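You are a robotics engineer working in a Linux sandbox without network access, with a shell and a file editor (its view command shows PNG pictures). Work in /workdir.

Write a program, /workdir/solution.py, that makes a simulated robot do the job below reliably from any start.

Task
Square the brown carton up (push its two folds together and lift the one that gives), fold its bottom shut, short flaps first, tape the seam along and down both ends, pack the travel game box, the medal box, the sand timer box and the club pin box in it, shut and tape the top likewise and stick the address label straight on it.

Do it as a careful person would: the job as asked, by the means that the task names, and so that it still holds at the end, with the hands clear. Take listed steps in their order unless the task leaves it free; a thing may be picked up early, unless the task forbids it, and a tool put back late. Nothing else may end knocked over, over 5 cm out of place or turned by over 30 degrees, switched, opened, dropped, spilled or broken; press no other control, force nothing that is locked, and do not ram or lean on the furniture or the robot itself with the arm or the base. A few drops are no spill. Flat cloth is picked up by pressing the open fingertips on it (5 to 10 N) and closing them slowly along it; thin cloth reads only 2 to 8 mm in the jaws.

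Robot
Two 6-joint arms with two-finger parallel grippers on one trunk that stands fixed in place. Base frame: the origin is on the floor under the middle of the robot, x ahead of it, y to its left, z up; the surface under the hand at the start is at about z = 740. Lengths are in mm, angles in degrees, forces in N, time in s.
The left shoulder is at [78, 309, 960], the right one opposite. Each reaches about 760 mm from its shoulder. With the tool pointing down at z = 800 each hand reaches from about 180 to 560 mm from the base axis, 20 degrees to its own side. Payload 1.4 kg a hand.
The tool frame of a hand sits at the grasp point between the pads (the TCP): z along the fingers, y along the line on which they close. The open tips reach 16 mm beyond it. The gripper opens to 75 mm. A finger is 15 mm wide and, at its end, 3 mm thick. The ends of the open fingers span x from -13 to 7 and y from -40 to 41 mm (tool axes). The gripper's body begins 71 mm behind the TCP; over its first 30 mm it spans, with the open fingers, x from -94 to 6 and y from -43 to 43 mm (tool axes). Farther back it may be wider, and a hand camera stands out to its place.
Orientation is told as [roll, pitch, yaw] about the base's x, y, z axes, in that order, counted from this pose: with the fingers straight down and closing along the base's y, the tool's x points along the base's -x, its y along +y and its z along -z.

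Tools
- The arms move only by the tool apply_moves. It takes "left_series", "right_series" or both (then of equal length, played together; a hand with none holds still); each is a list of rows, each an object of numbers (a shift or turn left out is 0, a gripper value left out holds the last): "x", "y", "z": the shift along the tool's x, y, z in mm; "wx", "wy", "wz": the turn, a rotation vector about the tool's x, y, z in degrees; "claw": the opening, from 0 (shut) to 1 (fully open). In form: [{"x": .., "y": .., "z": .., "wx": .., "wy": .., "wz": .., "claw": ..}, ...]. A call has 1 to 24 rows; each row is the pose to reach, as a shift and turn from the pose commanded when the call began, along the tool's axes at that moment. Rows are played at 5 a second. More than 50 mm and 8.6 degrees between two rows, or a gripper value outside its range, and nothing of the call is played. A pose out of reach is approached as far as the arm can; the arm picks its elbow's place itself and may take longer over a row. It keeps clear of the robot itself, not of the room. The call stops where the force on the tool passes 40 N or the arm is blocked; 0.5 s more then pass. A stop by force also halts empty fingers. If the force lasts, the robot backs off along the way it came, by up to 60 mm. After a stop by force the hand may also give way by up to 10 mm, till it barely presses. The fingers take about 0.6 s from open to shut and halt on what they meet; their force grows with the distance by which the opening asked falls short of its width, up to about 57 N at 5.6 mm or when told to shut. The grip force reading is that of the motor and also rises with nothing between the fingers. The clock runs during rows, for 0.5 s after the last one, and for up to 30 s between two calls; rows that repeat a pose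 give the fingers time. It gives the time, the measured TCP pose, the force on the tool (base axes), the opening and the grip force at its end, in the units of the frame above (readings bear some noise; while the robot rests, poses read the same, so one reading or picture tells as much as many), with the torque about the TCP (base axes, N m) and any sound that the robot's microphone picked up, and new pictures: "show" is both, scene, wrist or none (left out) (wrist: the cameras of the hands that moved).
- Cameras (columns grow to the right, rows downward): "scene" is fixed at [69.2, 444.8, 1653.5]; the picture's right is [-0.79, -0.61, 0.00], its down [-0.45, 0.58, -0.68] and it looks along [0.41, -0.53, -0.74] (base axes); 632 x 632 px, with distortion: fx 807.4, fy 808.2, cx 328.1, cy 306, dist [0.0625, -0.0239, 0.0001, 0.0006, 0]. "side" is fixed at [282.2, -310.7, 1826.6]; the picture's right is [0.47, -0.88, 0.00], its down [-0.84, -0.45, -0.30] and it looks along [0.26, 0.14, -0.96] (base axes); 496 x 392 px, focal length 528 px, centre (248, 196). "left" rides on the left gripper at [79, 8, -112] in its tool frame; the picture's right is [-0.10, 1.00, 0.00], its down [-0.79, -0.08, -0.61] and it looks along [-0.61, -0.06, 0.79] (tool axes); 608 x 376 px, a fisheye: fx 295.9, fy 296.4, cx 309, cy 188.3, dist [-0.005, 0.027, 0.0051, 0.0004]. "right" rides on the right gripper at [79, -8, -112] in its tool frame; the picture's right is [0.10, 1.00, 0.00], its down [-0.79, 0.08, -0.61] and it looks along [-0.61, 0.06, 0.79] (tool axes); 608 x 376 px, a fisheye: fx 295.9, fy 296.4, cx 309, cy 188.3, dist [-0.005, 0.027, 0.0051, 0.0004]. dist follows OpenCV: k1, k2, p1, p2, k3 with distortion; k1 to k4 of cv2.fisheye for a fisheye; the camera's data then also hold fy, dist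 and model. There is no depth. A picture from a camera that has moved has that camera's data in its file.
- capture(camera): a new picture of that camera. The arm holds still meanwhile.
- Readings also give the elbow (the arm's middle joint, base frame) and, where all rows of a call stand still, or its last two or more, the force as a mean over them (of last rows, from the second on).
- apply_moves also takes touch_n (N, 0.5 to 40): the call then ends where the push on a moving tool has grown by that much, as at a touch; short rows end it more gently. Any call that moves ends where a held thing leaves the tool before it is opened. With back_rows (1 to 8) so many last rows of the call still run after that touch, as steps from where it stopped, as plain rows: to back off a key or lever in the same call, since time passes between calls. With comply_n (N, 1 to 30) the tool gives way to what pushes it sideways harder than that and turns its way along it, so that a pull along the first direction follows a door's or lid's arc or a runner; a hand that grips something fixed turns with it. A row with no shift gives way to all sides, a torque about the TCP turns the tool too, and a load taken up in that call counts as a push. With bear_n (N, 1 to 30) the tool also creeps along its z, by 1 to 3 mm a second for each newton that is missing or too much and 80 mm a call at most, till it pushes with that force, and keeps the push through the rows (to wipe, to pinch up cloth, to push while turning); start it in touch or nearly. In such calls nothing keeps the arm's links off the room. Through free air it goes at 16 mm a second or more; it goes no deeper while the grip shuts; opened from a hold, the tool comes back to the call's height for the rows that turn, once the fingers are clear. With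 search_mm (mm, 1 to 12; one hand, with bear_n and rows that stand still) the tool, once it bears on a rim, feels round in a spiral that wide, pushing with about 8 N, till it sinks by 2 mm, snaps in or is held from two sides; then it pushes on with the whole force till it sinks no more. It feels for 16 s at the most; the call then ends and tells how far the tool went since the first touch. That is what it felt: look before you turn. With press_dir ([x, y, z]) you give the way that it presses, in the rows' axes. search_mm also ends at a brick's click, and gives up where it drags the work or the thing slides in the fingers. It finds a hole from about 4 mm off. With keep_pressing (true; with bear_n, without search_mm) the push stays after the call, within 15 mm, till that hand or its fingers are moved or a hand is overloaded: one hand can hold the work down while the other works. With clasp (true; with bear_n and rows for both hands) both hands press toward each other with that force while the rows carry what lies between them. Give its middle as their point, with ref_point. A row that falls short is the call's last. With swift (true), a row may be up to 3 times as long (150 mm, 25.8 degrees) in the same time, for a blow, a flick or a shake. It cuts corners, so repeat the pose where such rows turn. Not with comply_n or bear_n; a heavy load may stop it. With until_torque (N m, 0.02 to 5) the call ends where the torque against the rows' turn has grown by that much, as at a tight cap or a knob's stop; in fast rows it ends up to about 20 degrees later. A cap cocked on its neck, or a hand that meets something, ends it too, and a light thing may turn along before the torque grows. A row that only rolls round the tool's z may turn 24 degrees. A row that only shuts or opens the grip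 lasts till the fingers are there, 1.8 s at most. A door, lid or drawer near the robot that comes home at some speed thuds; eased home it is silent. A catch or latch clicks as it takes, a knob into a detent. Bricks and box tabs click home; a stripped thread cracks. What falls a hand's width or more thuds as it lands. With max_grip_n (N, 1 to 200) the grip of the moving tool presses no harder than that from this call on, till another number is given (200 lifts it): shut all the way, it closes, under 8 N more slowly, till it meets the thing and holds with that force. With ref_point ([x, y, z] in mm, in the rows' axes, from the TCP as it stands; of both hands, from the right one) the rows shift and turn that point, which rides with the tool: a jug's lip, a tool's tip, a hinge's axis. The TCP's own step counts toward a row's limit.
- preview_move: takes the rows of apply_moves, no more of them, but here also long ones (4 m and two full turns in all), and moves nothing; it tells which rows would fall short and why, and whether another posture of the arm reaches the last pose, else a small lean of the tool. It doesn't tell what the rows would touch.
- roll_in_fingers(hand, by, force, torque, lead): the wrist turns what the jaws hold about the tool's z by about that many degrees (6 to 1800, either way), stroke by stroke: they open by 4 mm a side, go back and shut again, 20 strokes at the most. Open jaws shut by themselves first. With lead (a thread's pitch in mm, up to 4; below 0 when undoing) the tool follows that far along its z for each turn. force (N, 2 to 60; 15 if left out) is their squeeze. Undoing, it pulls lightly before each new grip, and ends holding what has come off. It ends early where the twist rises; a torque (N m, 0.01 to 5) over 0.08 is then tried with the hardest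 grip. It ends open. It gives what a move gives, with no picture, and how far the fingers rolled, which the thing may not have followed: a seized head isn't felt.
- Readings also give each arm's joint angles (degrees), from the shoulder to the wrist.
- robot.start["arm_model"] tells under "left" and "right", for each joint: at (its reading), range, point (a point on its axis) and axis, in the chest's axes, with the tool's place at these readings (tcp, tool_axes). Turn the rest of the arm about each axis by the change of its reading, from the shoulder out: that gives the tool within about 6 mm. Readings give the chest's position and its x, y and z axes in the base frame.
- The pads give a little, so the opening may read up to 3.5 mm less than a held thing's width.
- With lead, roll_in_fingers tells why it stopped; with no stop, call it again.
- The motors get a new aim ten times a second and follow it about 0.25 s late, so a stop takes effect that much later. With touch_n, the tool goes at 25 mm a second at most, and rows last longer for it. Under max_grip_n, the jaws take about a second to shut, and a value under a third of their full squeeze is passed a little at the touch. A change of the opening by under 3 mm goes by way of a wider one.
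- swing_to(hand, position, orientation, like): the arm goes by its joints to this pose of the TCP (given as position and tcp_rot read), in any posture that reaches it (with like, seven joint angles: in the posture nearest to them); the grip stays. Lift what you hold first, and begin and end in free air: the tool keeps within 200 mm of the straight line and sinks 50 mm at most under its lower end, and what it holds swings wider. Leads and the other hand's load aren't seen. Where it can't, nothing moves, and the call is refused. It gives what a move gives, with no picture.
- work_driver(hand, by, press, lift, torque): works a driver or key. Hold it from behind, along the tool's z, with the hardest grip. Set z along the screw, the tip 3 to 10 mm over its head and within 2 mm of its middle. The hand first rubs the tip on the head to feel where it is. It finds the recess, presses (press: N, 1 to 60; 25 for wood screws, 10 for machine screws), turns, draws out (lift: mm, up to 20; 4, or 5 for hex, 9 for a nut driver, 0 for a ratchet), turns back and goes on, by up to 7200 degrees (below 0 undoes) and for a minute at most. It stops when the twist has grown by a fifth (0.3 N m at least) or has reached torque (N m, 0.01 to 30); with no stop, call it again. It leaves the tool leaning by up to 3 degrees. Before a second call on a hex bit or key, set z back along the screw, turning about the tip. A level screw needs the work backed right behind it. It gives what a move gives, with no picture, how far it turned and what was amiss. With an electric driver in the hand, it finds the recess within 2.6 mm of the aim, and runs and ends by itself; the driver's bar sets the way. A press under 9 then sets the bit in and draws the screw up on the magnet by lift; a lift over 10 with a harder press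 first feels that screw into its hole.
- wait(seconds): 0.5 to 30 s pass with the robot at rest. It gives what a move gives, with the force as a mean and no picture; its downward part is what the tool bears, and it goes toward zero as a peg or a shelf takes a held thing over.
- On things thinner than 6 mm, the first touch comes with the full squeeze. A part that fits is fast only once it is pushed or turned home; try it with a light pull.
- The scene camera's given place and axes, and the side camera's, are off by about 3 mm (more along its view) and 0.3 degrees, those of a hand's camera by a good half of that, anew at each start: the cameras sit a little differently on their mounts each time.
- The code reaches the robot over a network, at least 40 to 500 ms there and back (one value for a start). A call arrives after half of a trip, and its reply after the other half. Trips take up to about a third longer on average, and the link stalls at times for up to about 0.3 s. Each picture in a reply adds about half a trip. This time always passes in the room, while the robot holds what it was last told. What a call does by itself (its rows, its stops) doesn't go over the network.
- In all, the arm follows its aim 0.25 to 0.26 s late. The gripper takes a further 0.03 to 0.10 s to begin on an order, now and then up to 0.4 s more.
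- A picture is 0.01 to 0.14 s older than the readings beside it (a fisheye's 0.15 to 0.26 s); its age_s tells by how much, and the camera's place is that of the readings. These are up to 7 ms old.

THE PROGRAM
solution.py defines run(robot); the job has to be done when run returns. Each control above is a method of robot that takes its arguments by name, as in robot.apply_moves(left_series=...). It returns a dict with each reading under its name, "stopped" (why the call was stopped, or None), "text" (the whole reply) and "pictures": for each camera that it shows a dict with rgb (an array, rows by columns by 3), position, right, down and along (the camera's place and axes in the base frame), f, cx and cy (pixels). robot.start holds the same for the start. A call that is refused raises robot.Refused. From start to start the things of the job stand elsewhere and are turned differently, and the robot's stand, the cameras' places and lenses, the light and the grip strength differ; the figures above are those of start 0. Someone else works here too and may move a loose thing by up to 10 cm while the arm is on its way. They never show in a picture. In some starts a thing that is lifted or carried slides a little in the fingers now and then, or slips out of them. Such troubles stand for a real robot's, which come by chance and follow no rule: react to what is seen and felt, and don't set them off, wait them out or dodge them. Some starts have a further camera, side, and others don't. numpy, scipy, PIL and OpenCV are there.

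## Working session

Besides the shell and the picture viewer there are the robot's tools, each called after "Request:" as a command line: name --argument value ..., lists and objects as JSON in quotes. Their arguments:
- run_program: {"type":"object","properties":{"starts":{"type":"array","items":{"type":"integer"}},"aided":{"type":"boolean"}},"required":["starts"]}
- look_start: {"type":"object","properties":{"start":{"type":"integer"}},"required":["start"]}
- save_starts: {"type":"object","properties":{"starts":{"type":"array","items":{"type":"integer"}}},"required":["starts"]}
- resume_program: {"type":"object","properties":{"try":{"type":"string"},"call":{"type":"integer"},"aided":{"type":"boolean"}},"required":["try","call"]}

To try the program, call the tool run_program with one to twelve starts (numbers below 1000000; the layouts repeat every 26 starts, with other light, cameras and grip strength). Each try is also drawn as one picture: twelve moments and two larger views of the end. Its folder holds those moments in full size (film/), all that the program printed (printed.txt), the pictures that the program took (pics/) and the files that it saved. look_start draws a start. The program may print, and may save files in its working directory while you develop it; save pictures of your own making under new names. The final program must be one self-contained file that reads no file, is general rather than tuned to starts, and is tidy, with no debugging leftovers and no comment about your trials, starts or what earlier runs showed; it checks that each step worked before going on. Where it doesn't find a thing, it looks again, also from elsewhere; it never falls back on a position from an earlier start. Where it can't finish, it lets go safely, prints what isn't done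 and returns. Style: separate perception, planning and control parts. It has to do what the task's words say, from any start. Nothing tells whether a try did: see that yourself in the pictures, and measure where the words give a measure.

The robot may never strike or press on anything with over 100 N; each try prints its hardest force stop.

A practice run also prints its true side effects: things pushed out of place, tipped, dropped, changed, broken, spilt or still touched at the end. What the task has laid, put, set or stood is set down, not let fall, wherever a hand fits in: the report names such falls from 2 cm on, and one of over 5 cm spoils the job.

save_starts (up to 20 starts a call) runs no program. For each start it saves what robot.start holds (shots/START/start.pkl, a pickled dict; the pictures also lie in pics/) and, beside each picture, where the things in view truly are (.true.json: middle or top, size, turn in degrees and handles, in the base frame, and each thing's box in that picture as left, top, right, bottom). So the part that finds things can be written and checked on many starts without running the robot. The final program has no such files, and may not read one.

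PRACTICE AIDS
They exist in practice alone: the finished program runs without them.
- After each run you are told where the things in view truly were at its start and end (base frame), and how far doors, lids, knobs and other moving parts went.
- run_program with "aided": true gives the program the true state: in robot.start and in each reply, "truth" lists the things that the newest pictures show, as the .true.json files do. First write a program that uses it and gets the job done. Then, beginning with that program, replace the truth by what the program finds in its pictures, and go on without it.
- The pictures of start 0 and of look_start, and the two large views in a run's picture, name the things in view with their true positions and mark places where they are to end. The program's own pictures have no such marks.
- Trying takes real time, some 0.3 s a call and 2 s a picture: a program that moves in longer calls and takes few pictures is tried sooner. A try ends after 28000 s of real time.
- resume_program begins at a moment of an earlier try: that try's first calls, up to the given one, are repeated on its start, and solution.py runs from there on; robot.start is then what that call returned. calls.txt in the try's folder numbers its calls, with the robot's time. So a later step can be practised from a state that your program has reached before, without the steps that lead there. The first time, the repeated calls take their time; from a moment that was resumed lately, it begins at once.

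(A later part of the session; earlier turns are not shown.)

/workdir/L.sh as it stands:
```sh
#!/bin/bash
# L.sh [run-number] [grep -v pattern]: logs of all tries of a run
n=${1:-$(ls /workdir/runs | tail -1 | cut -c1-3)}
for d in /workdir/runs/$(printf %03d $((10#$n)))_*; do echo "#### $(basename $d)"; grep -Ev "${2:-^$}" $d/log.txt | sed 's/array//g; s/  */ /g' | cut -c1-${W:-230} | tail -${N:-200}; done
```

Request:
resume_program --try "045_start27" --call 52 --aided true

```text
start 27: the program ran to its end; ended at 136 s after 4 calls; force stops 0; side effects: none; picture: runs/046_start27/film.png
truly, at the start (base frame, mm): brown carton middle [360.0, -188.0, 742.0], turned -89.0 degrees; travel game box middle [500.0, 101.0, 757.0], turned -171.0 degrees; brown carton inside top [316.0, -189.0, 818.0], turned -89.0 degrees; medal box middle [473.0, 218.0, 753.0], turned -105.0 degrees; sand timer box middle [291.0, 223.0, 757.0], turned 99.0 degrees; club pin box middle [322.0, 82.0, 752.0], turned -174.0 degrees; address label middle [611.0, 100.0, 815.0], turned -88.0 degrees; brown carton left wall middle [360.0, -153.0, 748.0], turned to 2.0 degrees (shut 90.0, open 0.0); brown carton left bottom flap middle [275.0, -155.0, 748.0], turned to 0.0 degrees (shut 90.0, open 0.0); brown carton left top flap middle [445.0, -151.0, 748.0], turned to 0.0 degrees (shut 90.0, open 0.0); brown carton front bottom flap middle [272.0, -190.0, 742.0], turned to 0.0 degrees (shut 90.0, open 0.0); brown carton front top flap middle [449.0, -186.0, 742.0], turned to 0.0 degrees (shut 90.0, open 0.0); brown carton back wall middle [364.0, -338.0, 751.0], turned to 178.0 degrees (shut 90.0, open 0.0); brown carton back bottom flap middle [275.0, -340.0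, 751.0], turned to 0.0 degrees (shut 90.0, open 0.0); brown carton back top flap middle [453.0, -335.0, 751.0], turned to 0.0 degrees (shut 90.0, open 0.0); label feeder middle [646.0, 101.0, 777.0], turned -88.0 degrees
truly, at the end (base frame, mm): brown carton middle [360.0, -170.0, 742.0], turned -89.0 degrees; travel game box middle [500.0, 101.0, 757.0], turned -171.0 degrees; brown carton inside top [316.0, -171.0, 818.0], turned -89.0 degrees; medal box middle [473.0, 218.0, 753.0], turned -105.0 degrees; sand timer box middle [291.0, 223.0, 757.0], turned 99.0 degrees; club pin box middle [322.0, 82.0, 752.0], turned -174.0 degrees; address label middle [611.0, 100.0, 815.0], turned -88.0 degrees; brown carton left wall middle [359.0, -65.0, 819.0], turned to 84.5 degrees (shut 90.0, open 0.0); brown carton right wall middle [362.0, -289.0, 818.0], turned to 84.5 degrees (shut 90.0, open 0.0); brown carton left bottom flap middle [274.0, -66.0, 819.0], turned to -0.0 degrees (shut 90.0, open 0.0); brown carton right bottom flap middle [277.0, -290.0, 818.0], turned to -0.0 degrees (shut 90.0, open 0.0); brown carton right top flap middle [447.0, -288.0, 818.0], turned to -0.0 degrees (shut 90.0, open 0.0); brown carton left top flap middle [444.0, -64.0, 819.0], turned to -0.0 degrees (shut 90.0, open 0.0); brown carton back wall middle [360.0, -184.0, 895.0], turned to 95.5 degrees (shut 90.0, open 0.0); brown carton back bottom flap middle [272.0, -185.0, 895.0], turned to 0.0 degrees (shut 90.0, open 0.0); brown carton front bottom flap middle [271.0, -171.0, 742.0], turned to 0.2 degrees (shut 90.0, open 0.0)
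truly, parts that move: brown carton left wall turns from 90 (shut) to 0 (open) degrees: 2 at the start, 2 to 129.6 on the way, 84.5 at the end; brown carton left bottom flap turns from 90 (shut) to 0 (open) degrees: 0 at the start, 0 to 0 on the way, -0 at the end; brown carton left top flap turns from 90 (shut) to 0 (open) degrees: 0 at the start, 0 to 0 on the way, -0 at the end; brown carton front bottom flap turns from 90 (shut) to 0 (open) degrees: 0 at the start, 0 to 0.2 on the way, 0.2 at the end; brown carton front top flap turns from 90 (shut) to 0 (open) degrees: 0 at the start, 0 to 0 on the way, 0 at the end; brown carton back wall turns from 90 (shut) to 0 (open) degrees: 178 at the start, 50.4 to 178 on the way, 95.5 at the end; brown carton back bottom flap turns from 90 (shut) to 0 (open) degrees: 0 at the start, 0 to 0 on the way, 0 at the end; brown carton back top flap turns from 90 (shut) to 0 (open) degrees: 0 at the start, 0 to 0 on the way, 0 at the end
FAILED stand it bottom up
```

```bash
cd /workdir; ./L.sh 46; tail -25 runs/046_start27/log.txt | cut -c1-200
```

```text
#### 046_start27
[52] == 3 stand it bottom up t=0
[56] locate r16 [ 385.5 -181.6 818.3] -82.7 support 0.80/140 tint 0.97 []
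[56] truth [ 360. -177. 818.5] -89.0 fbf0 kbf0 kw96 lbf0 ltf0 lw84 rbf0 rtf0 rw84
[56] FAILED Traceback (most recent call last):
 File "solution.py", line 2129, in run
 try: job.attempt(step) if hasattr(job, "attempt") else step()
 ~~~~^^
 File "solution.py", line 2058, in stand
 self.carry(90)
 ~~~~~~~~~~^^^^
 File "solution.py", line 2137, in _carry
 self.approach(CARTON, {hand: plan.aim(hand, self.carton, back=30) for hand in HANDS}, {"left": plan.OPENING, "right": 0})
 ~~~~~~~~~~~~~^^^^^^^^^^^^^^^^^^^^^^^^^^^^^^^^^^^^^^^^^^^^^^^^^^^^^^^^^^^^^^^^^^^^^^^^^^^^^^^^^^^^^^^^^^^^^^^^^^^^^^^^^^^^
 File "solution.py", line 1903, in approach
 raise Trouble(f"the {name} has moved")
<run_path>.Trouble: the carton has moved
[52] == 3 stand it bottom up t=0
[56]    locate r16 [ 385.5 -181.6  818.3] -82.7 support 0.80/140 tint 0.97 []
[56]    truth [ 360.  -177.   818.5] -89.0 fbf0 kbf0 kw96 lbf0 ltf0 lw84 rbf0 rtf0 rw84
[56] FAILED Traceback (most recent call last):
  File "solution.py", line 2129, in run
    try: job.attempt(step) if hasattr(job, "attempt") else step()
                                                           ~~~~^^
  File "solution.py", line 2058, in stand
    self.carry(90)
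    ~~~~~~~~~~^^^^
  File "solution.py", line 2137, in _carry
    self.approach(CARTON, {hand: plan.aim(hand, self.carton, back=30) for hand in HANDS}, {"left": plan.OPENING, "right": 0})
    ~~~~~~~~~~~~~^^^^^^^^^^^^^^^^^^^^^^^^^^^^^^^^^^^^^^^^^^^^^^^^^^^^^^^^^^^^^^^^^^^^^^^^^^^^^^^^^^^^^^^^^^^^^^^^^^^^^^^^^^^^
  File "solution.py", line 1903, in approach
    raise Trouble(f"the {name} has moved")
<run_path>.Trouble: the carton has moved
```

```bash
cd /workdir; ls; wc -l p/*.py; cat b.sh; cat p/a_geometry.py
```

```text
L.sh
b.sh
ba.py
c.py
cache44.pkl
cal_corr.pkl
cal_study.pkl
dry.log
dry.py
ed.py
exp
fit0.py
fit1.py
kin0.py
l.sh
layouts.pkl
mk.sh
mont.py
o0.txt
o1.txt
p
pics
pu.py
runs
shots
solution.py
src
start0
sub.py
t1.py
t10.py
t11.py
t12.py
t13.py
t14.py
t15.py
t16.py
t2.py
t3.py
t4.py
t5.py
t6.py
t7.py
t8.py
t9.py
t_b.py
t_cal.py
t_cal2.py
t_cal3.py
t_cal4.py
t_cal5.py
t_h.py
t_lay.py
t_lay2.py
t_p1.py
t_p2.py
t_p3.py
t_pk.py
t_plan.py
t_s.py
t_s2.py
t_s3.py
t_w.py
util.py
v.py
view
   293 p/a_geometry.py
   189 p/b_things.py
   523 p/c_perception.py
    62 p/d_planning.py
   319 p/e_strokes.py
   230 p/f_placing.py
   181 p/m_control.py
   267 p/x_job.py
    67 p/z_dev.py
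  2131 total
#!/bin/bash
# b.sh [resume-run call] ; env STOP, V, P (patch file)
cd /workdir
{ cat p/[a-y]_*.py | sed 's/^\( *\)#D /\1/'; echo "RESUME = $( [ -n "$1" ] && echo "('$1', $2)" || echo None )"; echo "STOP = ${STOP:-None}"; echo "VERBOSE = ${V:-1}"; cat p/z_dev.py; [ -n "$P" ] && cat $P; } > solution.py
python3 -c "import ast;ast.parse(open('/workdir/solution.py').read())" && echo built
"""Set up a flat carton, tape its bottom, pack four boxes, tape its top and label it.

Lengths are in mm, angles in degrees, forces in N. Poses are 4 x 4 matrices in the base frame.
The file has five parts: models, perception, planning, control and the job itself.
"""
import itertools
import math
from collections import namedtuple

import cv2
import numpy as np
from scipy.spatial.distance import cdist
from scipy.spatial.transform import Rotation


class Trouble(Exception):
    """A step could not be planned or did not work."""


# =============================================================================
# MODELS: geometry
# =============================================================================
X, Y, Z = np.eye(3)
FINGERS_DOWN = np.diag([-1.0, 1.0, -1.0])


def vec(*values):
    return np.array(values, float)


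def sin(degrees):
    return np.sin(np.radians(degrees))


def cos(degrees):
    return np.cos(np.radians(degrees))


def norm(v):
    return np.linalg.norm(v, axis=-1)


def unit(v):
    return np.asarray(v, float) / (norm(v)[..., None] + 1e-12)


def wrap(degrees, period=360.0):
    return (degrees + period / 2) % period - period / 2


def heading(v):
    return math.degrees(math.atan2(v[1], v[0]))


def level(degrees):
    """The level direction with this heading."""
    return np.stack([cos(degrees), sin(degrees), 0 * cos(degrees)], -1)


def mix(u, v, degrees):
    """The direction u, turned by this angle toward v."""
    return cos(degrees)[..., None] * u + sin(degrees)[..., None] * v


def rotation(vector):
    return cv2.Rodrigues(np.radians(np.asarray(vector, float)))[0]


def rotation_vector(R):
    return Rotation.from_matrix(R[..., :3, :3]).as_rotvec(degrees=True)


def angle_between(A, B):
    """The angle between two orientations (or stacks of them)."""
    trace = (A[..., :3, :3] * B[..., :3, :3]).sum((-1, -2))
    return np.degrees(np.arccos(np.clip((trace - 1) / 2, -1, 1)))


def axes(z, x=None, y=None):
    """The orientation with this z axis and with its x (or y) axis near the given one."""
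    z = unit(z)
    x = np.cross(y, z) if x is None else np.asarray(x, float)
    x = unit(x - (x * z).sum(-1, keepdims=True) * z)
    return np.stack(np.broadcast_arrays(x, np.cross(z, x), z), -1)


def pose(p=(0, 0, 0), R=np.eye(3)):
    T = np.zeros(np.broadcast_shapes(np.shape(p)[:-1], R.shape[:-2]) + (4, 4))
    T[..., :3, :3], T[..., :3, 3], T[..., 3, 3] = R, p, 1
    return T


def on_table(x, y, z, yaw):
    return pose([x, y, z], rotation(yaw * Z))


def inv(T):
    return pose(-T[:3, :3].T @ T[:3, 3], T[:3, :3].T)


def apply(T, points):
    """Points carried by a pose; a stack of poses gives a stack of point sets."""
    points = np.asarray(points, float)
    moved = np.atleast_2d(points) @ np.swapaxes(T[..., :3, :3], -1, -2) + T[..., None, :3, 3]
    return moved[..., 0, :] if points.ndim == 1 else moved


def shifted(T, shift):
    return pose(T[..., :3, 3] + shift, T[..., :3, :3])


def blend(A, B, share):
    R = A[:3, :3] @ rotation(share * rotation_vector(A[:3, :3].T @ B[:3, :3]))
    return pose((1 - share) * A[:3, 3] + share * B[:3, 3], R)


def distance(A, B):
    return norm(A[..., :3, 3] - B[..., :3, 3])


def grid(*ranges):
    """All combinations of the given values, one array for each range."""
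    return [a.ravel().astype(float) for a in np.meshgrid(*ranges, indexing="ij")]


Box = namedtuple("Box", "T half round", defaults=[False])       # a round box is a cylinder about its z


def rod(a, b, radius, step):
    """Balls (x, y, z, radius) along a line."""
    count = math.ceil(norm(np.subtract(b, a)) / step) + 1
    return np.column_stack([np.linspace(a, b, count), np.full(count, radius)])


def placed(T, balls):
    centres = apply(T, balls[:, :3])
    return np.concatenate([centres, np.broadcast_to(balls[:, 3:], centres.shape[:-1] + (1,))], -1)


def room_to_boxes(balls, boxes, far=80.0):
    """For each set of balls, its least distance to the boxes, up to far."""
    room = np.full(balls.shape[:-2], far)
    centres, radii = balls[..., :3].astype(np.float32), balls[..., 3].astype(np.float32)
    flat = centres.reshape(-1, 3)
    low, high = flat.min(0) - far - radii.max(), flat.max(0) + far + radii.max()
    for T, half, _ in boxes:
        extent = np.abs(T[:3, :3]) @ half
        if np.any(T[:3, 3] - extent > high) or np.any(T[:3, 3] + extent < low):
            continue
        R = T[:3, :3].astype(np.float32)
        a, b, c = np.abs(R.T @ flat.T - np.float32(T[:3, 3] @ R)[:, None]) - np.float32(half)[:, None]
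        outside = np.sqrt(np.maximum(a, 0) ** 2 + np.maximum(b, 0) ** 2 + np.maximum(c, 0) ** 2)
        signed = outside + np.minimum(np.maximum(np.maximum(a, b), c), 0)
        room = np.minimum(room, (signed.reshape(radii.shape) - radii).min(-1))
    return room


def room_to_balls(balls, others, far=80.0):
    """For each set of balls, its least distance to some other balls, up to far."""
    flat = balls.reshape(-1, 4)
    reach = far + flat[:, 3].max() + others[:, 3:]
    near = others[np.all((others[:, :3] > flat[:, :3].min(0) - reach) & (others[:, :3] < flat[:, :3].max(0) + reach), 1)]
    if not len(near):
        return np.full(balls.shape[:-2], far)
    gaps = (cdist(flat[:, :3], near[:, :3]) - near[:, 3]).min(1) - flat[:, 3]
    return np.minimum(far, gaps.reshape(balls.shape[:-1]).min(-1))


# =============================================================================
# MODELS: the robot
# =============================================================================
HANDS = ("left", "right")
OTHER = {"left": "right", "right": "left"}
SIDE = {"left": 1.0, "right": -1.0}
ARM_BASE = {hand: vec(60, 300 * side, 960) for hand, side in SIDE.items()}
SHOULDER_OUT, UPPER_ARM, WRIST_LINK, CROOK = 20.0, 264.0, 74.0, 60.0
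FOREARM, FOREARM_BEND = math.hypot(245, CROOK), math.degrees(math.atan2(CROOK, 245))
WRIST_IN_TOOL = vec(-44, 0, -166.3)
JOINT_LOW, JOINT_HIGH = vec(-148, -88, 18, -88, 2, -118), vec(173, 118, 175, 88, 178, 118)
FULL_OPENING = 75.0
TIP = vec(-1.5, 0, 17)                                          # the end of the shut fingers
TABLE = 740.0
TRUNK = Box(pose([0, 0, 858]), vec(140, 410, 46))
TABLE_TOP = Box(pose([0, 0, TABLE - 200]), vec(2000, 2000, 200))


def joint_angles(hand, T):
    """The joint angles for tool poses; NaN out of reach."""
    R, z = T[..., :3, :3], T[..., :3, 2]
    wrist = T[..., :3, 3] + R @ WRIST_IN_TOOL - ARM_BASE[hand]
    azimuth = np.degrees(np.arctan2(wrist[..., 1], wrist[..., 0]))
    out = level(azimuth)
    aside = np.degrees(np.arcsin(np.clip((z * level(azimuth + 90)).sum(-1), -1, 1)))
    pitch = np.degrees(np.arctan2(z[..., 2], (z * out).sum(-1)))
    ahead = norm(wrist[..., :2]) - SHOULDER_OUT - WRIST_LINK * cos(pitch)
    above = wrist[..., 2] - WRIST_LINK * sin(pitch)
    cosine = (ahead ** 2 + above ** 2 - UPPER_ARM ** 2 - FOREARM ** 2) / (2 * UPPER_ARM * FOREARM)
    bend = np.degrees(np.arccos(np.where(np.abs(cosine) <= 1, cosine, np.nan)))
    upper = np.degrees(np.arctan2(above, ahead) + np.arctan2(FOREARM * sin(bend), UPPER_ARM + FOREARM * cosine))
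    unrolled = mix(out, Z, pitch - 90)
    roll = np.degrees(np.arctan2((R[..., 0] * np.cross(z, unrolled)).sum(-1), (R[..., 0] * unrolled).sum(-1)))
    side = SIDE[hand]
    return np.stack([-side * azimuth, 90 - upper, bend + FOREARM_BEND, wrap(upper - bend - FOREARM_BEND - pitch),
                     90 + side * aside, -side * roll], -1)


def joint_margin(q):
    """Degrees left to the nearest joint limit; negative out of reach."""
    return np.nan_to_num(np.minimum(q - JOINT_LOW, JOINT_HIGH - q).min(-1), nan=-90.0)


class Posture:
    """An arm at some joint angles (or at a stack of them)."""

    def __init__(self, hand, q):
        self.side = SIDE[hand]
        out, self.normal = level(-self.side * q[..., 0]), level(90 - self.side * q[..., 0])
        upper = 90 - q[..., 1]
        fore = upper - q[..., 2]
        pitch = fore - q[..., 3]
        self.base = ARM_BASE[hand] + 0 * out
        self.shoulder = self.base + SHOULDER_OUT * out
        self.elbow = self.shoulder + UPPER_ARM * mix(out, Z, upper)
        self.crook = self.elbow + CROOK * mix(out, Z, fore + 90)
        self.hinge = self.elbow + FOREARM * mix(out, Z, fore + FOREARM_BEND)
        self.link, self.over = mix(out, Z, pitch), mix(out, Z, pitch + 90)
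        self.wrist = self.hinge + WRIST_LINK * self.link
        z = mix(self.link, self.normal, self.side * (q[..., 4] - 90))
        R = axes(z, x=mix(-self.over, np.cross(self.over, z), -self.side * q[..., 5]))
        self.tool = pose(self.wrist - R @ WRIST_IN_TOOL, R)

    def joint_lines(self):
        """A point on each joint's axis, and that axis."""
        points = [self.base, self.shoulder, self.elbow, self.hinge, self.wrist, self.wrist]
        lines = [-self.side * Z + 0 * self.base, self.normal, self.normal, self.normal, self.side * self.over,
                 -self.side * self.tool[..., :3, 2]]
        return np.stack(points, -2), np.stack(lines, -2)

    def levers(self, point):
        """How far a point of the tool moves for each radian of each joint."""
        points, lines = self.joint_lines()
        return np.cross(lines, apply(self.tool, point)[..., None, :] - points)

    def balls(self):
        rods = [(0.75 * self.shoulder + 0.25 * self.elbow, self.elbow, 42, 5), (self.crook, self.hinge, 38, 8),
                (self.wrist + 40 * self.over, self.wrist + 75 * self.over, 34, 2),
                (self.hinge, self.hinge + 50 * self.over + 40 * self.link, 36, 3)]
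        return np.stack([np.concatenate([a + (b - a) * share, np.full_like(a[..., :1], radius)], -1)
                         for a, b, radius, count in rods for share in np.linspace(0, 1, count)], -2)


# A finger that closes toward -y, in slices: z, least x, greatest x, thickness.
FINGER_SLICES = [(17, -7, 4, 3), (8, -14, 4.5, 5.5), (0, -20, 5, 8), (-12, -31, 5.5, 11.5), (-25, -42, 6, 15),
                 (-35, -56, 7, 18), (-45, -70, 7.5, 21), (-54, -94, 8, 24)]
FINGER = np.vstack([rod((x0, y, z), (x1, y, z), 0, 21) for z, x0, x1, thick in FINGER_SLICES for y in (0, thick)])
RAIL = rod((-86, 0, -68), (0, 0, -68), 8, 22)
PALM = np.vstack([rod((x, -33, -76), (x, 33, -76), 12, 22) for x in (-83, -56, -30, -3)]
                 + [rod((-44, 0, -112), (-44, 0, -185), 30, 25), rod((-10, 0, -120), (65, 0, -120), 7, 15)])
MIRROR = vec(1, -1, 1, 1)


def finger_points(opening):
    finger = FINGER + [0, opening / 2, 0, 0]
    return finger, finger * MIRROR


def palm_balls(hand, opening):
    rail = RAIL + [0, max(35.0, opening / 2 + 16), 0, 0]
    return np.vstack([rail, rail * MIRROR, PALM, [[85, 8 * SIDE[hand], -117, 17]]])


def hand_balls(hand, opening):
    """The hand's shape in its tool frame."""
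    return np.vstack([*finger_points(opening), palm_balls(hand, opening)])


def whole_arm(hand, q, shape):
    """The balls of an arm with this shape at its end."""
    posture = Posture(hand, q)
    return np.concatenate([placed(posture.tool, shape), posture.balls()], -2)


def room_of(hand, q, shape, boxes, other_arm=()):
    """For each row of joint angles, the least distance of the arm from boxes, from itself and from the other arm."""
    balls = whole_arm(hand, q, shape)
    end, upper_arm = balls[:, :len(shape)][:, shape[:, 3] > 0], balls[:, len(shape):len(shape) + 5]
    gaps = norm(end[:, :, None, :3] - upper_arm[:, None, :, :3]) - end[:, :, None, 3] - upper_arm[:, None, :, 3]
    room = np.minimum(gaps.min((1, 2)) - 6, room_to_balls(end, rod(ARM_BASE[hand] - 60 * Z, ARM_BASE[hand] + 20 * Z, 66, 20)))
    if len(other_arm):
        room = np.minimum(room, room_to_balls(balls, other_arm) - 8)
    return np.minimum(room, room_to_boxes(balls, boxes))
```

```bash
cd /workdir; cat p/b_things.py p/m_control.py
```

```text
# =============================================================================
# MODELS: the things of the job
# =============================================================================
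RIGID = ("x", "y", "z", "rx", "ry", "rz")


class Thing:
    """A pose, and the angles of whatever bends."""

    WEIGHT, MASS_CENTRE = 0.6, np.zeros(3)

    def __init__(self, T, angles=None):
        self.T, self.angles = T, angles or {}

    def changed(self, **fields):
        twin = object.__new__(type(self))
        twin.__dict__.update(self.__dict__, **fields)
        return twin

    def bent(self, angles):
        return self.changed(angles={**self.angles, **angles})

    def nudged(self, steps):
        """The thing after small steps along or about its own axes (RIGID) and of its angles."""
        motion = [steps.get(key, 0.0) for key in RIGID]
        thing = self.bent({key: self.angles[key] + step for key, step in steps.items() if key not in RIGID})
        thing.T = self.T @ pose(motion[:3], rotation(motion[3:]))
        return thing

    @property
    def centre(self):
        return self.T[:3, 3]

    @property
    def yaw(self):
        return heading(self.T[:3, 0])

    def parts(self):
        """Its boxes in its own frame."""
        raise NotImplementedError

    def boxes(self):
        return [box._replace(T=self.T @ box.T) for box in self.parts()]

    def obstacles(self):
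        return self.boxes()


# The carton's inner length and width, its board, and the length of its flaps.
LENGTH, WIDTH, BOARD, FLAP = 220.0, 150.0, 3.5, 74.5
WALLS = ("near", "right", "far", "left")
SHORT, LONG = ("left", "right"), ("far", "near")
HALF_WALL = {"near": 50.5, "far": 50.5, "left": 47.0, "right": 47.0}
UPPER, LOWER = 1, -1
HALF_LENGTH = LENGTH / 2 + BOARD


class Carton(Thing):
    """Its frame is level when it rests, in the middle of the tube, with x along the long walls to the right.

    Standing, the tube's axis is z and the flaps (wall, UPPER) are on top. Lying, the "near" wall is on the
    table and the UPPER flaps point along y. "skew" is the angle between a long and a short wall.
    """

    def __init__(self, x, y, yaw):
        super().__init__(on_table(x, y, 0, yaw), {"skew": 2.0, **{(w, e): 0.0 for w in WALLS for e in (UPPER, LOWER)}})
        self.lying = True
        self.T = self.resting().T

    def panels(self):
        """Walls and flaps by name, as boxes in the carton's frame; a panel's z points inward."""
        across = WIDTH / 2 * level(self.angles["skew"])
        corners = [LENGTH / 2 * a * X + b * across for a, b in ((-1, -1), (1, -1), (1, 1), (-1, 1))]
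        tube = pose(R=np.column_stack([X, Z, Y]) if self.lying else np.eye(3))
        panels = {}
        for wall, a, b in zip(WALLS, corners, corners[1:] + corners[:1]):
            along, half, height = tube[:3, :3] @ unit(b - a), norm(b - a) / 2, HALF_WALL[wall]
            inward = tube[:3, :3] @ vec(a[1] - b[1], b[0] - a[0], 0) / (2 * half)
            middle, up = tube[:3, :3] @ (a + b) / 2, tube[:3, 2]
            panels[wall] = Box(pose(middle - inward * BOARD / 2, np.column_stack([along, up, inward])),
                               vec(half, height, BOARD / 2))
            for end in (UPPER, LOWER):
                c, s = cos(self.angles[wall, end]), sin(self.angles[wall, end])
                out, face = c * end * up + s * inward, c * inward - s * end * up
                panels[wall, end] = Box(pose(middle + end * height * up + out * FLAP / 2 - face * BOARD / 2,
                                             np.column_stack([along, out, face])), vec(half - 2.5, FLAP / 2, BOARD / 2))
        return panels

    def parts(self):
        return list(self.panels().values())

    def resting(self):
        """The carton level on the table, with its middle where it is."""
        depth = max(np.abs(box.T[2, :3]) @ box.half - box.T[2, 3] for box in self.parts())
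        return self.changed(T=on_table(*self.centre[:2], TABLE + depth, self.yaw))

    def at(self, x, y, yaw):
        return self.changed(T=on_table(x, y, self.centre[2], yaw))

    def skewed(self, skew):
        """The lying carton at another skew, with its lowest wall where it is."""
        slide = WIDTH / 2 * (cos(skew) - cos(self.angles["skew"]))
        return self.nudged({"x": slide}).bent({"skew": skew}).resting()

    def rolled(self):
        """The carton after a quarter turn about its length, with its near side going up."""
        if self.lying:
            flaps = {(wall, -end): self.angles[wall, end] for wall in WALLS for end in (UPPER, LOWER)}
            return self.changed(lying=False).bent(flaps).resting()
        opposite = {"near": "far", "far": "near", "left": "left", "right": "right"}
        flaps = {(opposite[wall], end): self.angles[wall, end] for wall in WALLS for end in (UPPER, LOWER)}
        return self.changed(lying=True).bent({**flaps, "skew": 180 - self.angles["skew"]}).resting()

    def folded(self, walls, angle, end=UPPER):
        return self.bent({(wall, end): angle for wall in walls})

    def flap_point(self, wall, angle, radius):
        """A point on the outside of an upper flap at this angle, the way out along the flap, and the way into it."""
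        T = self.T @ self.folded([wall], angle).panels()[wall, UPPER].T
        return apply(T, [0, radius - FLAP / 2, -BOARD / 2]), T[:3, 1], T[:3, 2]

    @property
    def lid(self):
        """The height of the standing carton when it is shut."""
        return self.centre[2] + HALF_WALL["near"] + BOARD


class Item(Thing):
    """One of the boxes to pack; x runs along its longer level side."""

    SIZES = {"travel game box": (115, 52, 34), "medal box": (56, 50, 26), "sand timer box": (85, 34, 34),
             "club pin box": (60, 40, 24)}

    def __init__(self, name, T, size=None):
        super().__init__(T)
        self.name, self.size = name, vec(*(size or self.SIZES[name]))

    def parts(self):
        return [Box(pose(), self.size / 2)]


class Gun(Thing):
    """The tape gun. It lies on its side with x toward the roller and the tape's way out on its -y side."""

    ROLLER, ROLLER_RADIUS = vec(141, -50, 0), 12.5
    HEIGHT, HANDLE_WIDTH, WEIGHT, MASS_CENTRE = 29.0, 22.0, 4.2, vec(20, 0, 0)
    ROLL, HANDLE = vec(37, 7, 0), vec(-86, -17, 0)
    BALLS = np.vstack([rod((-140, -17, 0), (-20, -17, 0), 20, 20), rod((60, -30, 0), (115, -35, 0), 28, 20),
                       [[*(vec(37, 7, 0) + 30 * level(a)), 29] for a in range(0, 360, 45)],
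                       rod((141, -50, -18), (141, -50, 18), 12.5, 18)])

    def parts(self):
        return [Box(pose(self.HANDLE), vec(64, 11, 16)), Box(pose(self.ROLL), vec(55, 55, 24), True),
                Box(pose(self.ROLL + 24 * Z), vec(37, 37, 1), True), Box(pose(self.ROLLER), vec(12.5, 12.5, 26), True)]

    def obstacles(self):
        return self.boxes() + [Box(self.T @ pose([95, -30, 0]), vec(50, 28, 29))]


class Label(Thing):
    """The address label; x runs along its length, away from its free end."""

    HALF, HEIGHT, OVERHANG = vec(48, 32, 0.2), 75.0, 24.0

    def parts(self):
        return [Box(pose(), self.HALF)]

    def feeder(self):
        """The feeder that the label lies on."""
        return Box(self.T @ pose([35, 0, -self.HEIGHT / 2 - 0.5]), vec(59, 60, self.HEIGHT / 2))

    def obstacles(self):
        return [self.feeder()]


CELL = 5.0
MAP_X, MAP_Y = np.arange(150, 900, CELL), np.arange(-850, 500, CELL)


class Table(namedtuple("Table", "edge bare walls")):
    """The x of the front edge, a map of the top (true where nothing unknown is), and boxes round what stands there."""

    def holds(self, points):
        """Whether the table is bare under each set of points."""
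        i = np.clip((points[..., 0] - MAP_X[0]) / CELL, 0, len(MAP_X) - 1).astype(int)
        j = np.clip((points[..., 1] - MAP_Y[0]) / CELL, 0, len(MAP_Y) - 1).astype(int)
        return (self.bare[i, j] & (points[..., 0] > self.edge)).all(-1)


# =============================================================================
# CONTROL
# =============================================================================
STIFFNESS = np.radians(vec(80, 80, 80, 10, 10, 10) * 1000)      # N mm for each degree that a joint gives
FRICTION_LAG = vec(0.11, 0.36, 0.26, 0.28, 0.2, 0.18)           # degrees by which a joint stays behind
NOTHING = np.zeros((0, 4))

Load = namedtuple("Load", "balls weight centre", defaults=[NOTHING, 0.0, np.zeros(3)])     # in the tool frame


class Stopped(Trouble):
    """The robot ended a move early."""


class Arms:
    """Moves the soft arms. Aims are true poses; commands allow for joint errors, friction, load and wanted force."""

    def __init__(self, robot, calibration):
        self.robot, self.calibration = robot, calibration
        self.reading = robot.start
        self.sounds = ""
        self.load = {hand: Load() for hand in HANDS}
        self.command, self.aim, self.lead, self.bias = {}, {}, {}, {}
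        for hand in HANDS:
            self.restart(hand)

    def restart(self, hand):
        """Take the measured pose as the commanded one, as the robot does after a stop."""
        roll_pitch_yaw = Rotation.from_euler("xyz", self.reading[hand + "_tcp_rot"], degrees=True)
        self.command[hand] = pose(self.reading[hand + "_position"], roll_pitch_yaw.as_matrix() @ FINGERS_DOWN)
        self.aim[hand] = Aim(self.tool(hand))
        self.lead[hand], self.bias[hand] = np.zeros(6), np.zeros(3)

    def recalibrated(self, hand):
        """Follow a change of the calibration."""
        self.aim[hand] = Aim(self.tool(hand))

    def readings(self, hand):
        return np.delete(self.reading[hand + "_joint angles"], 2)

    def joints(self, hand):
        return self.readings(hand) + self.calibration.joints(hand)

    def tool(self, hand):
        return Posture(hand, self.joints(hand)).tool

    def opening(self, hand):
        return max(0.0, self.reading[hand + "_width"])

    def shape(self, hand, opening=None):
        return np.vstack([hand_balls(hand, self.opening(hand) if opening is None else opening), self.load[hand].balls])

    def balls(self, hand):
        return whole_arm(hand, self.joints(hand), self.shape(hand))

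    def point(self, hand):
        """Where the working point of a hand is."""
        return apply(self.tool(hand), self.aim[hand].point)

    def miss(self, hand):
        """From the working point to where it should be."""
        return apply(self.aim[hand].T, self.aim[hand].point) - self.point(hand)

    def push(self, hand):
        """The force that a hand puts on the world at its working point, from how far its joints have given."""
        posture, load = Posture(hand, self.joints(hand)), self.load[hand]
        torque = (joint_angles(hand, self.command[hand]) - self.lead[hand] - self.readings(hand)) * STIFFNESS
        torque = np.nan_to_num(torque) - posture.levers(load.centre)[:, 2] * load.weight
        trust = 1 / (FRICTION_LAG * STIFFNESS)
        return np.linalg.lstsq(posture.levers(self.aim[hand].point) * trust[:, None], torque * trust, rcond=None)[0]

    def commands(self, hand, aims):
        """The poses to command for a series of aims."""
        load = self.load[hand]
        q = joint_angles(hand, np.array([shifted(aim.T, self.bias[hand]) for aim in aims]))
        if np.any(joint_margin(q) < -4):
            raise Trouble(f"a pose is out of the {hand} arm's reach")
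        before = joint_angles(hand, self.aim[hand].T)
        result = []
        for aim, angles in zip(aims, q):
            posture = Posture(hand, angles)
            torque = posture.levers(aim.point) @ aim.force + posture.levers(load.centre)[:, 2] * load.weight
            moved = np.nan_to_num(joint_angles(hand, aim.T) - before)
            self.lead[hand] = np.clip(self.lead[hand] + 0.7 * moved, -FRICTION_LAG, FRICTION_LAG)
            before = before + moved
            result.append(angles - self.calibration.joints(hand) + torque / STIFFNESS + self.lead[hand])
        return list(Posture(hand, np.clip(result, JOINT_LOW + 1, JOINT_HIGH - 1)).tool)

    def play(self, paths, openings=None, **options):
        """Play one series of aims for each hand, together, one aim a row."""
        count = max(len(path) for path in paths.values())
        wanted = {hand: [self.command[hand]] + self.commands(hand, path + path[-1:] * (count - len(path)))
                  for hand, path in paths.items()}
        rows = {hand: [] for hand in paths}
        for i in range(count):
            parts = max(math.ceil(max(distance(*w[i:i + 2]) / 49, angle_between(*w[i:i + 2]) / 8.4, 1)) for w in wanted.values())
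            for hand, w in wanted.items():
                rows[hand] += [blend(w[i], w[i + 1], (k + 1) / parts) for k in range(parts)]
        for first in range(0, len(next(iter(rows.values()))), 24):
            self.send({hand: series[first:first + 24] for hand, series in rows.items()}, openings or {}, options)
        self.aim.update({hand: path[-1] for hand, path in paths.items()})

    def send(self, poses, openings, options):
        arguments = {}
        for hand, series in poses.items():
            steps = inv(self.command[hand]) @ np.array(series)
            claw = {"claw": float(np.clip(openings[hand] / FULL_OPENING, 0, 1))} if hand in openings else {}
            arguments[hand + "_series"] = [dict(zip(("x", "y", "z", "wx", "wy", "wz"), row), **claw)
                                           for row in np.hstack([steps[:, :3, 3], rotation_vector(steps)]).tolist()]
        try:
            self.take(self.robot.apply_moves(**arguments, **options))
        except self.robot.Refused as refusal:
            raise Trouble(f"a move was refused: {refusal}") from refusal
        self.command.update({hand: series[-1] for hand, series in poses.items()})
        if self.reading["stopped"] or "out of reach" in self.reading["text"]:
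            for hand in HANDS if self.reading["stopped"] else poses:
                self.restart(hand)
            raise Stopped(self.reading["stopped"] or "a row was out of reach")

    def take(self, reply):
        self.reading = reply
        self.sounds += " ".join(line for line in reply["text"].splitlines() if "heard" in line)

    def move(self, goals, step=40.0, spin=7.5, rest=0, openings=None, **options):
        """Move hands in straight lines through their aims, by at most step mm and spin degrees a row."""
        goals = {hand: aims if isinstance(aims, list) else [aims] for hand, aims in goals.items()}
        paths = {hand: [self.aim[hand]] for hand in goals}
        for k in range(max(len(aims) for aims in goals.values())):
            legs = {hand: (paths[hand][-1], aims[min(k, len(aims) - 1)]) for hand, aims in goals.items()}
            count = max(math.ceil(max(distance(a.T, b.T) / step, angle_between(a.T, b.T) / spin,
                                      norm(a.force - b.force) * 3 / step, 1)) for a, b in legs.values())
            for hand, (a, b) in legs.items():
                paths[hand] += [a.toward(b, (i + 1) / count) for i in range(count)]
        self.play({hand: path[1:] + path[-1:] * rest for hand, path in paths.items()}, openings, **options)

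    def servo(self, goals, step=8.0, gain=0.7, firm=True, **options):
        """Move, then add part of each hand's miss to its later commands; unless firm, not along its force."""
        self.move(goals, step, **options)
        misses = {hand: self.miss(hand) for hand in goals}
        for hand, miss in misses.items():
            along = 0 * X if firm else unit(self.aim[hand].force)
            self.bias[hand] = np.clip(self.bias[hand] + gain * (miss - along * (miss @ along)), -25, 25)
        return misses

    def settle(self, goals, step=20.0, within=1.5, **options):
        """Move in free air until the hands are truly at their aims."""
        for _ in range(4):
            if max(norm(miss) for miss in self.servo(goals, step, **options).values()) < within:
                return
            goals = {hand: self.aim[hand] for hand in goals}

    def travel(self, hand, aim, boxes, opening=None):
        """Take a hand to an aim by any free way. The fingers go to the opening at the start."""
        goal = joint_angles(hand, aim.T)
        if joint_margin(goal) < 0:
            raise Trouble(f"a place is out of the {hand} arm's reach")
        shape = self.shape(hand) if opening is None else np.vstack([self.shape(hand), hand_balls(hand, opening)])
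        corners = route(hand, self.joints(hand), goal, shape, boxes, self.balls(OTHER[hand]))
        path = []
        for a, b in zip(corners, corners[1:]):
            T = Posture(hand, np.linspace(a, b, 21)).tool
            count = math.ceil(20 * max((distance(T[:-1], T[1:]) / 44).max(), (angle_between(T[:-1], T[1:]) / 7.6).max(), 0.05))
            path += [Aim(T, point=aim.point) for T in Posture(hand, np.linspace(a, b, count + 1)[1:]).tool]
        self.bias[hand] = np.zeros(3)
        self.play({hand: path + path[-1:]}, None if opening is None else {hand: opening})

    def grip(self, hand, opening, force=200):
        self.play({hand: [self.aim[hand]] * 3}, {hand: opening}, max_grip_n=force)

    def wait(self, seconds):
        for part in np.diff(np.append(np.arange(0, seconds, 30), seconds)):
            self.take(self.robot.wait(seconds=float(part)))

    def look(self, *cameras, bare=False):
        """New views from those of the cameras that are there; unless bare, what the hands hold is masked."""
        joints = {hand: self.readings(hand) for hand in HANDS}
        shapes = {hand: (self.opening(hand), NOTHING if bare else self.load[hand].balls) for hand in HANDS}
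        return [View(camera, self.robot.capture(camera=camera)["pictures"][camera], joints, shapes, self.calibration)
                for camera in cameras if camera in self.robot.start["pictures"]]
```

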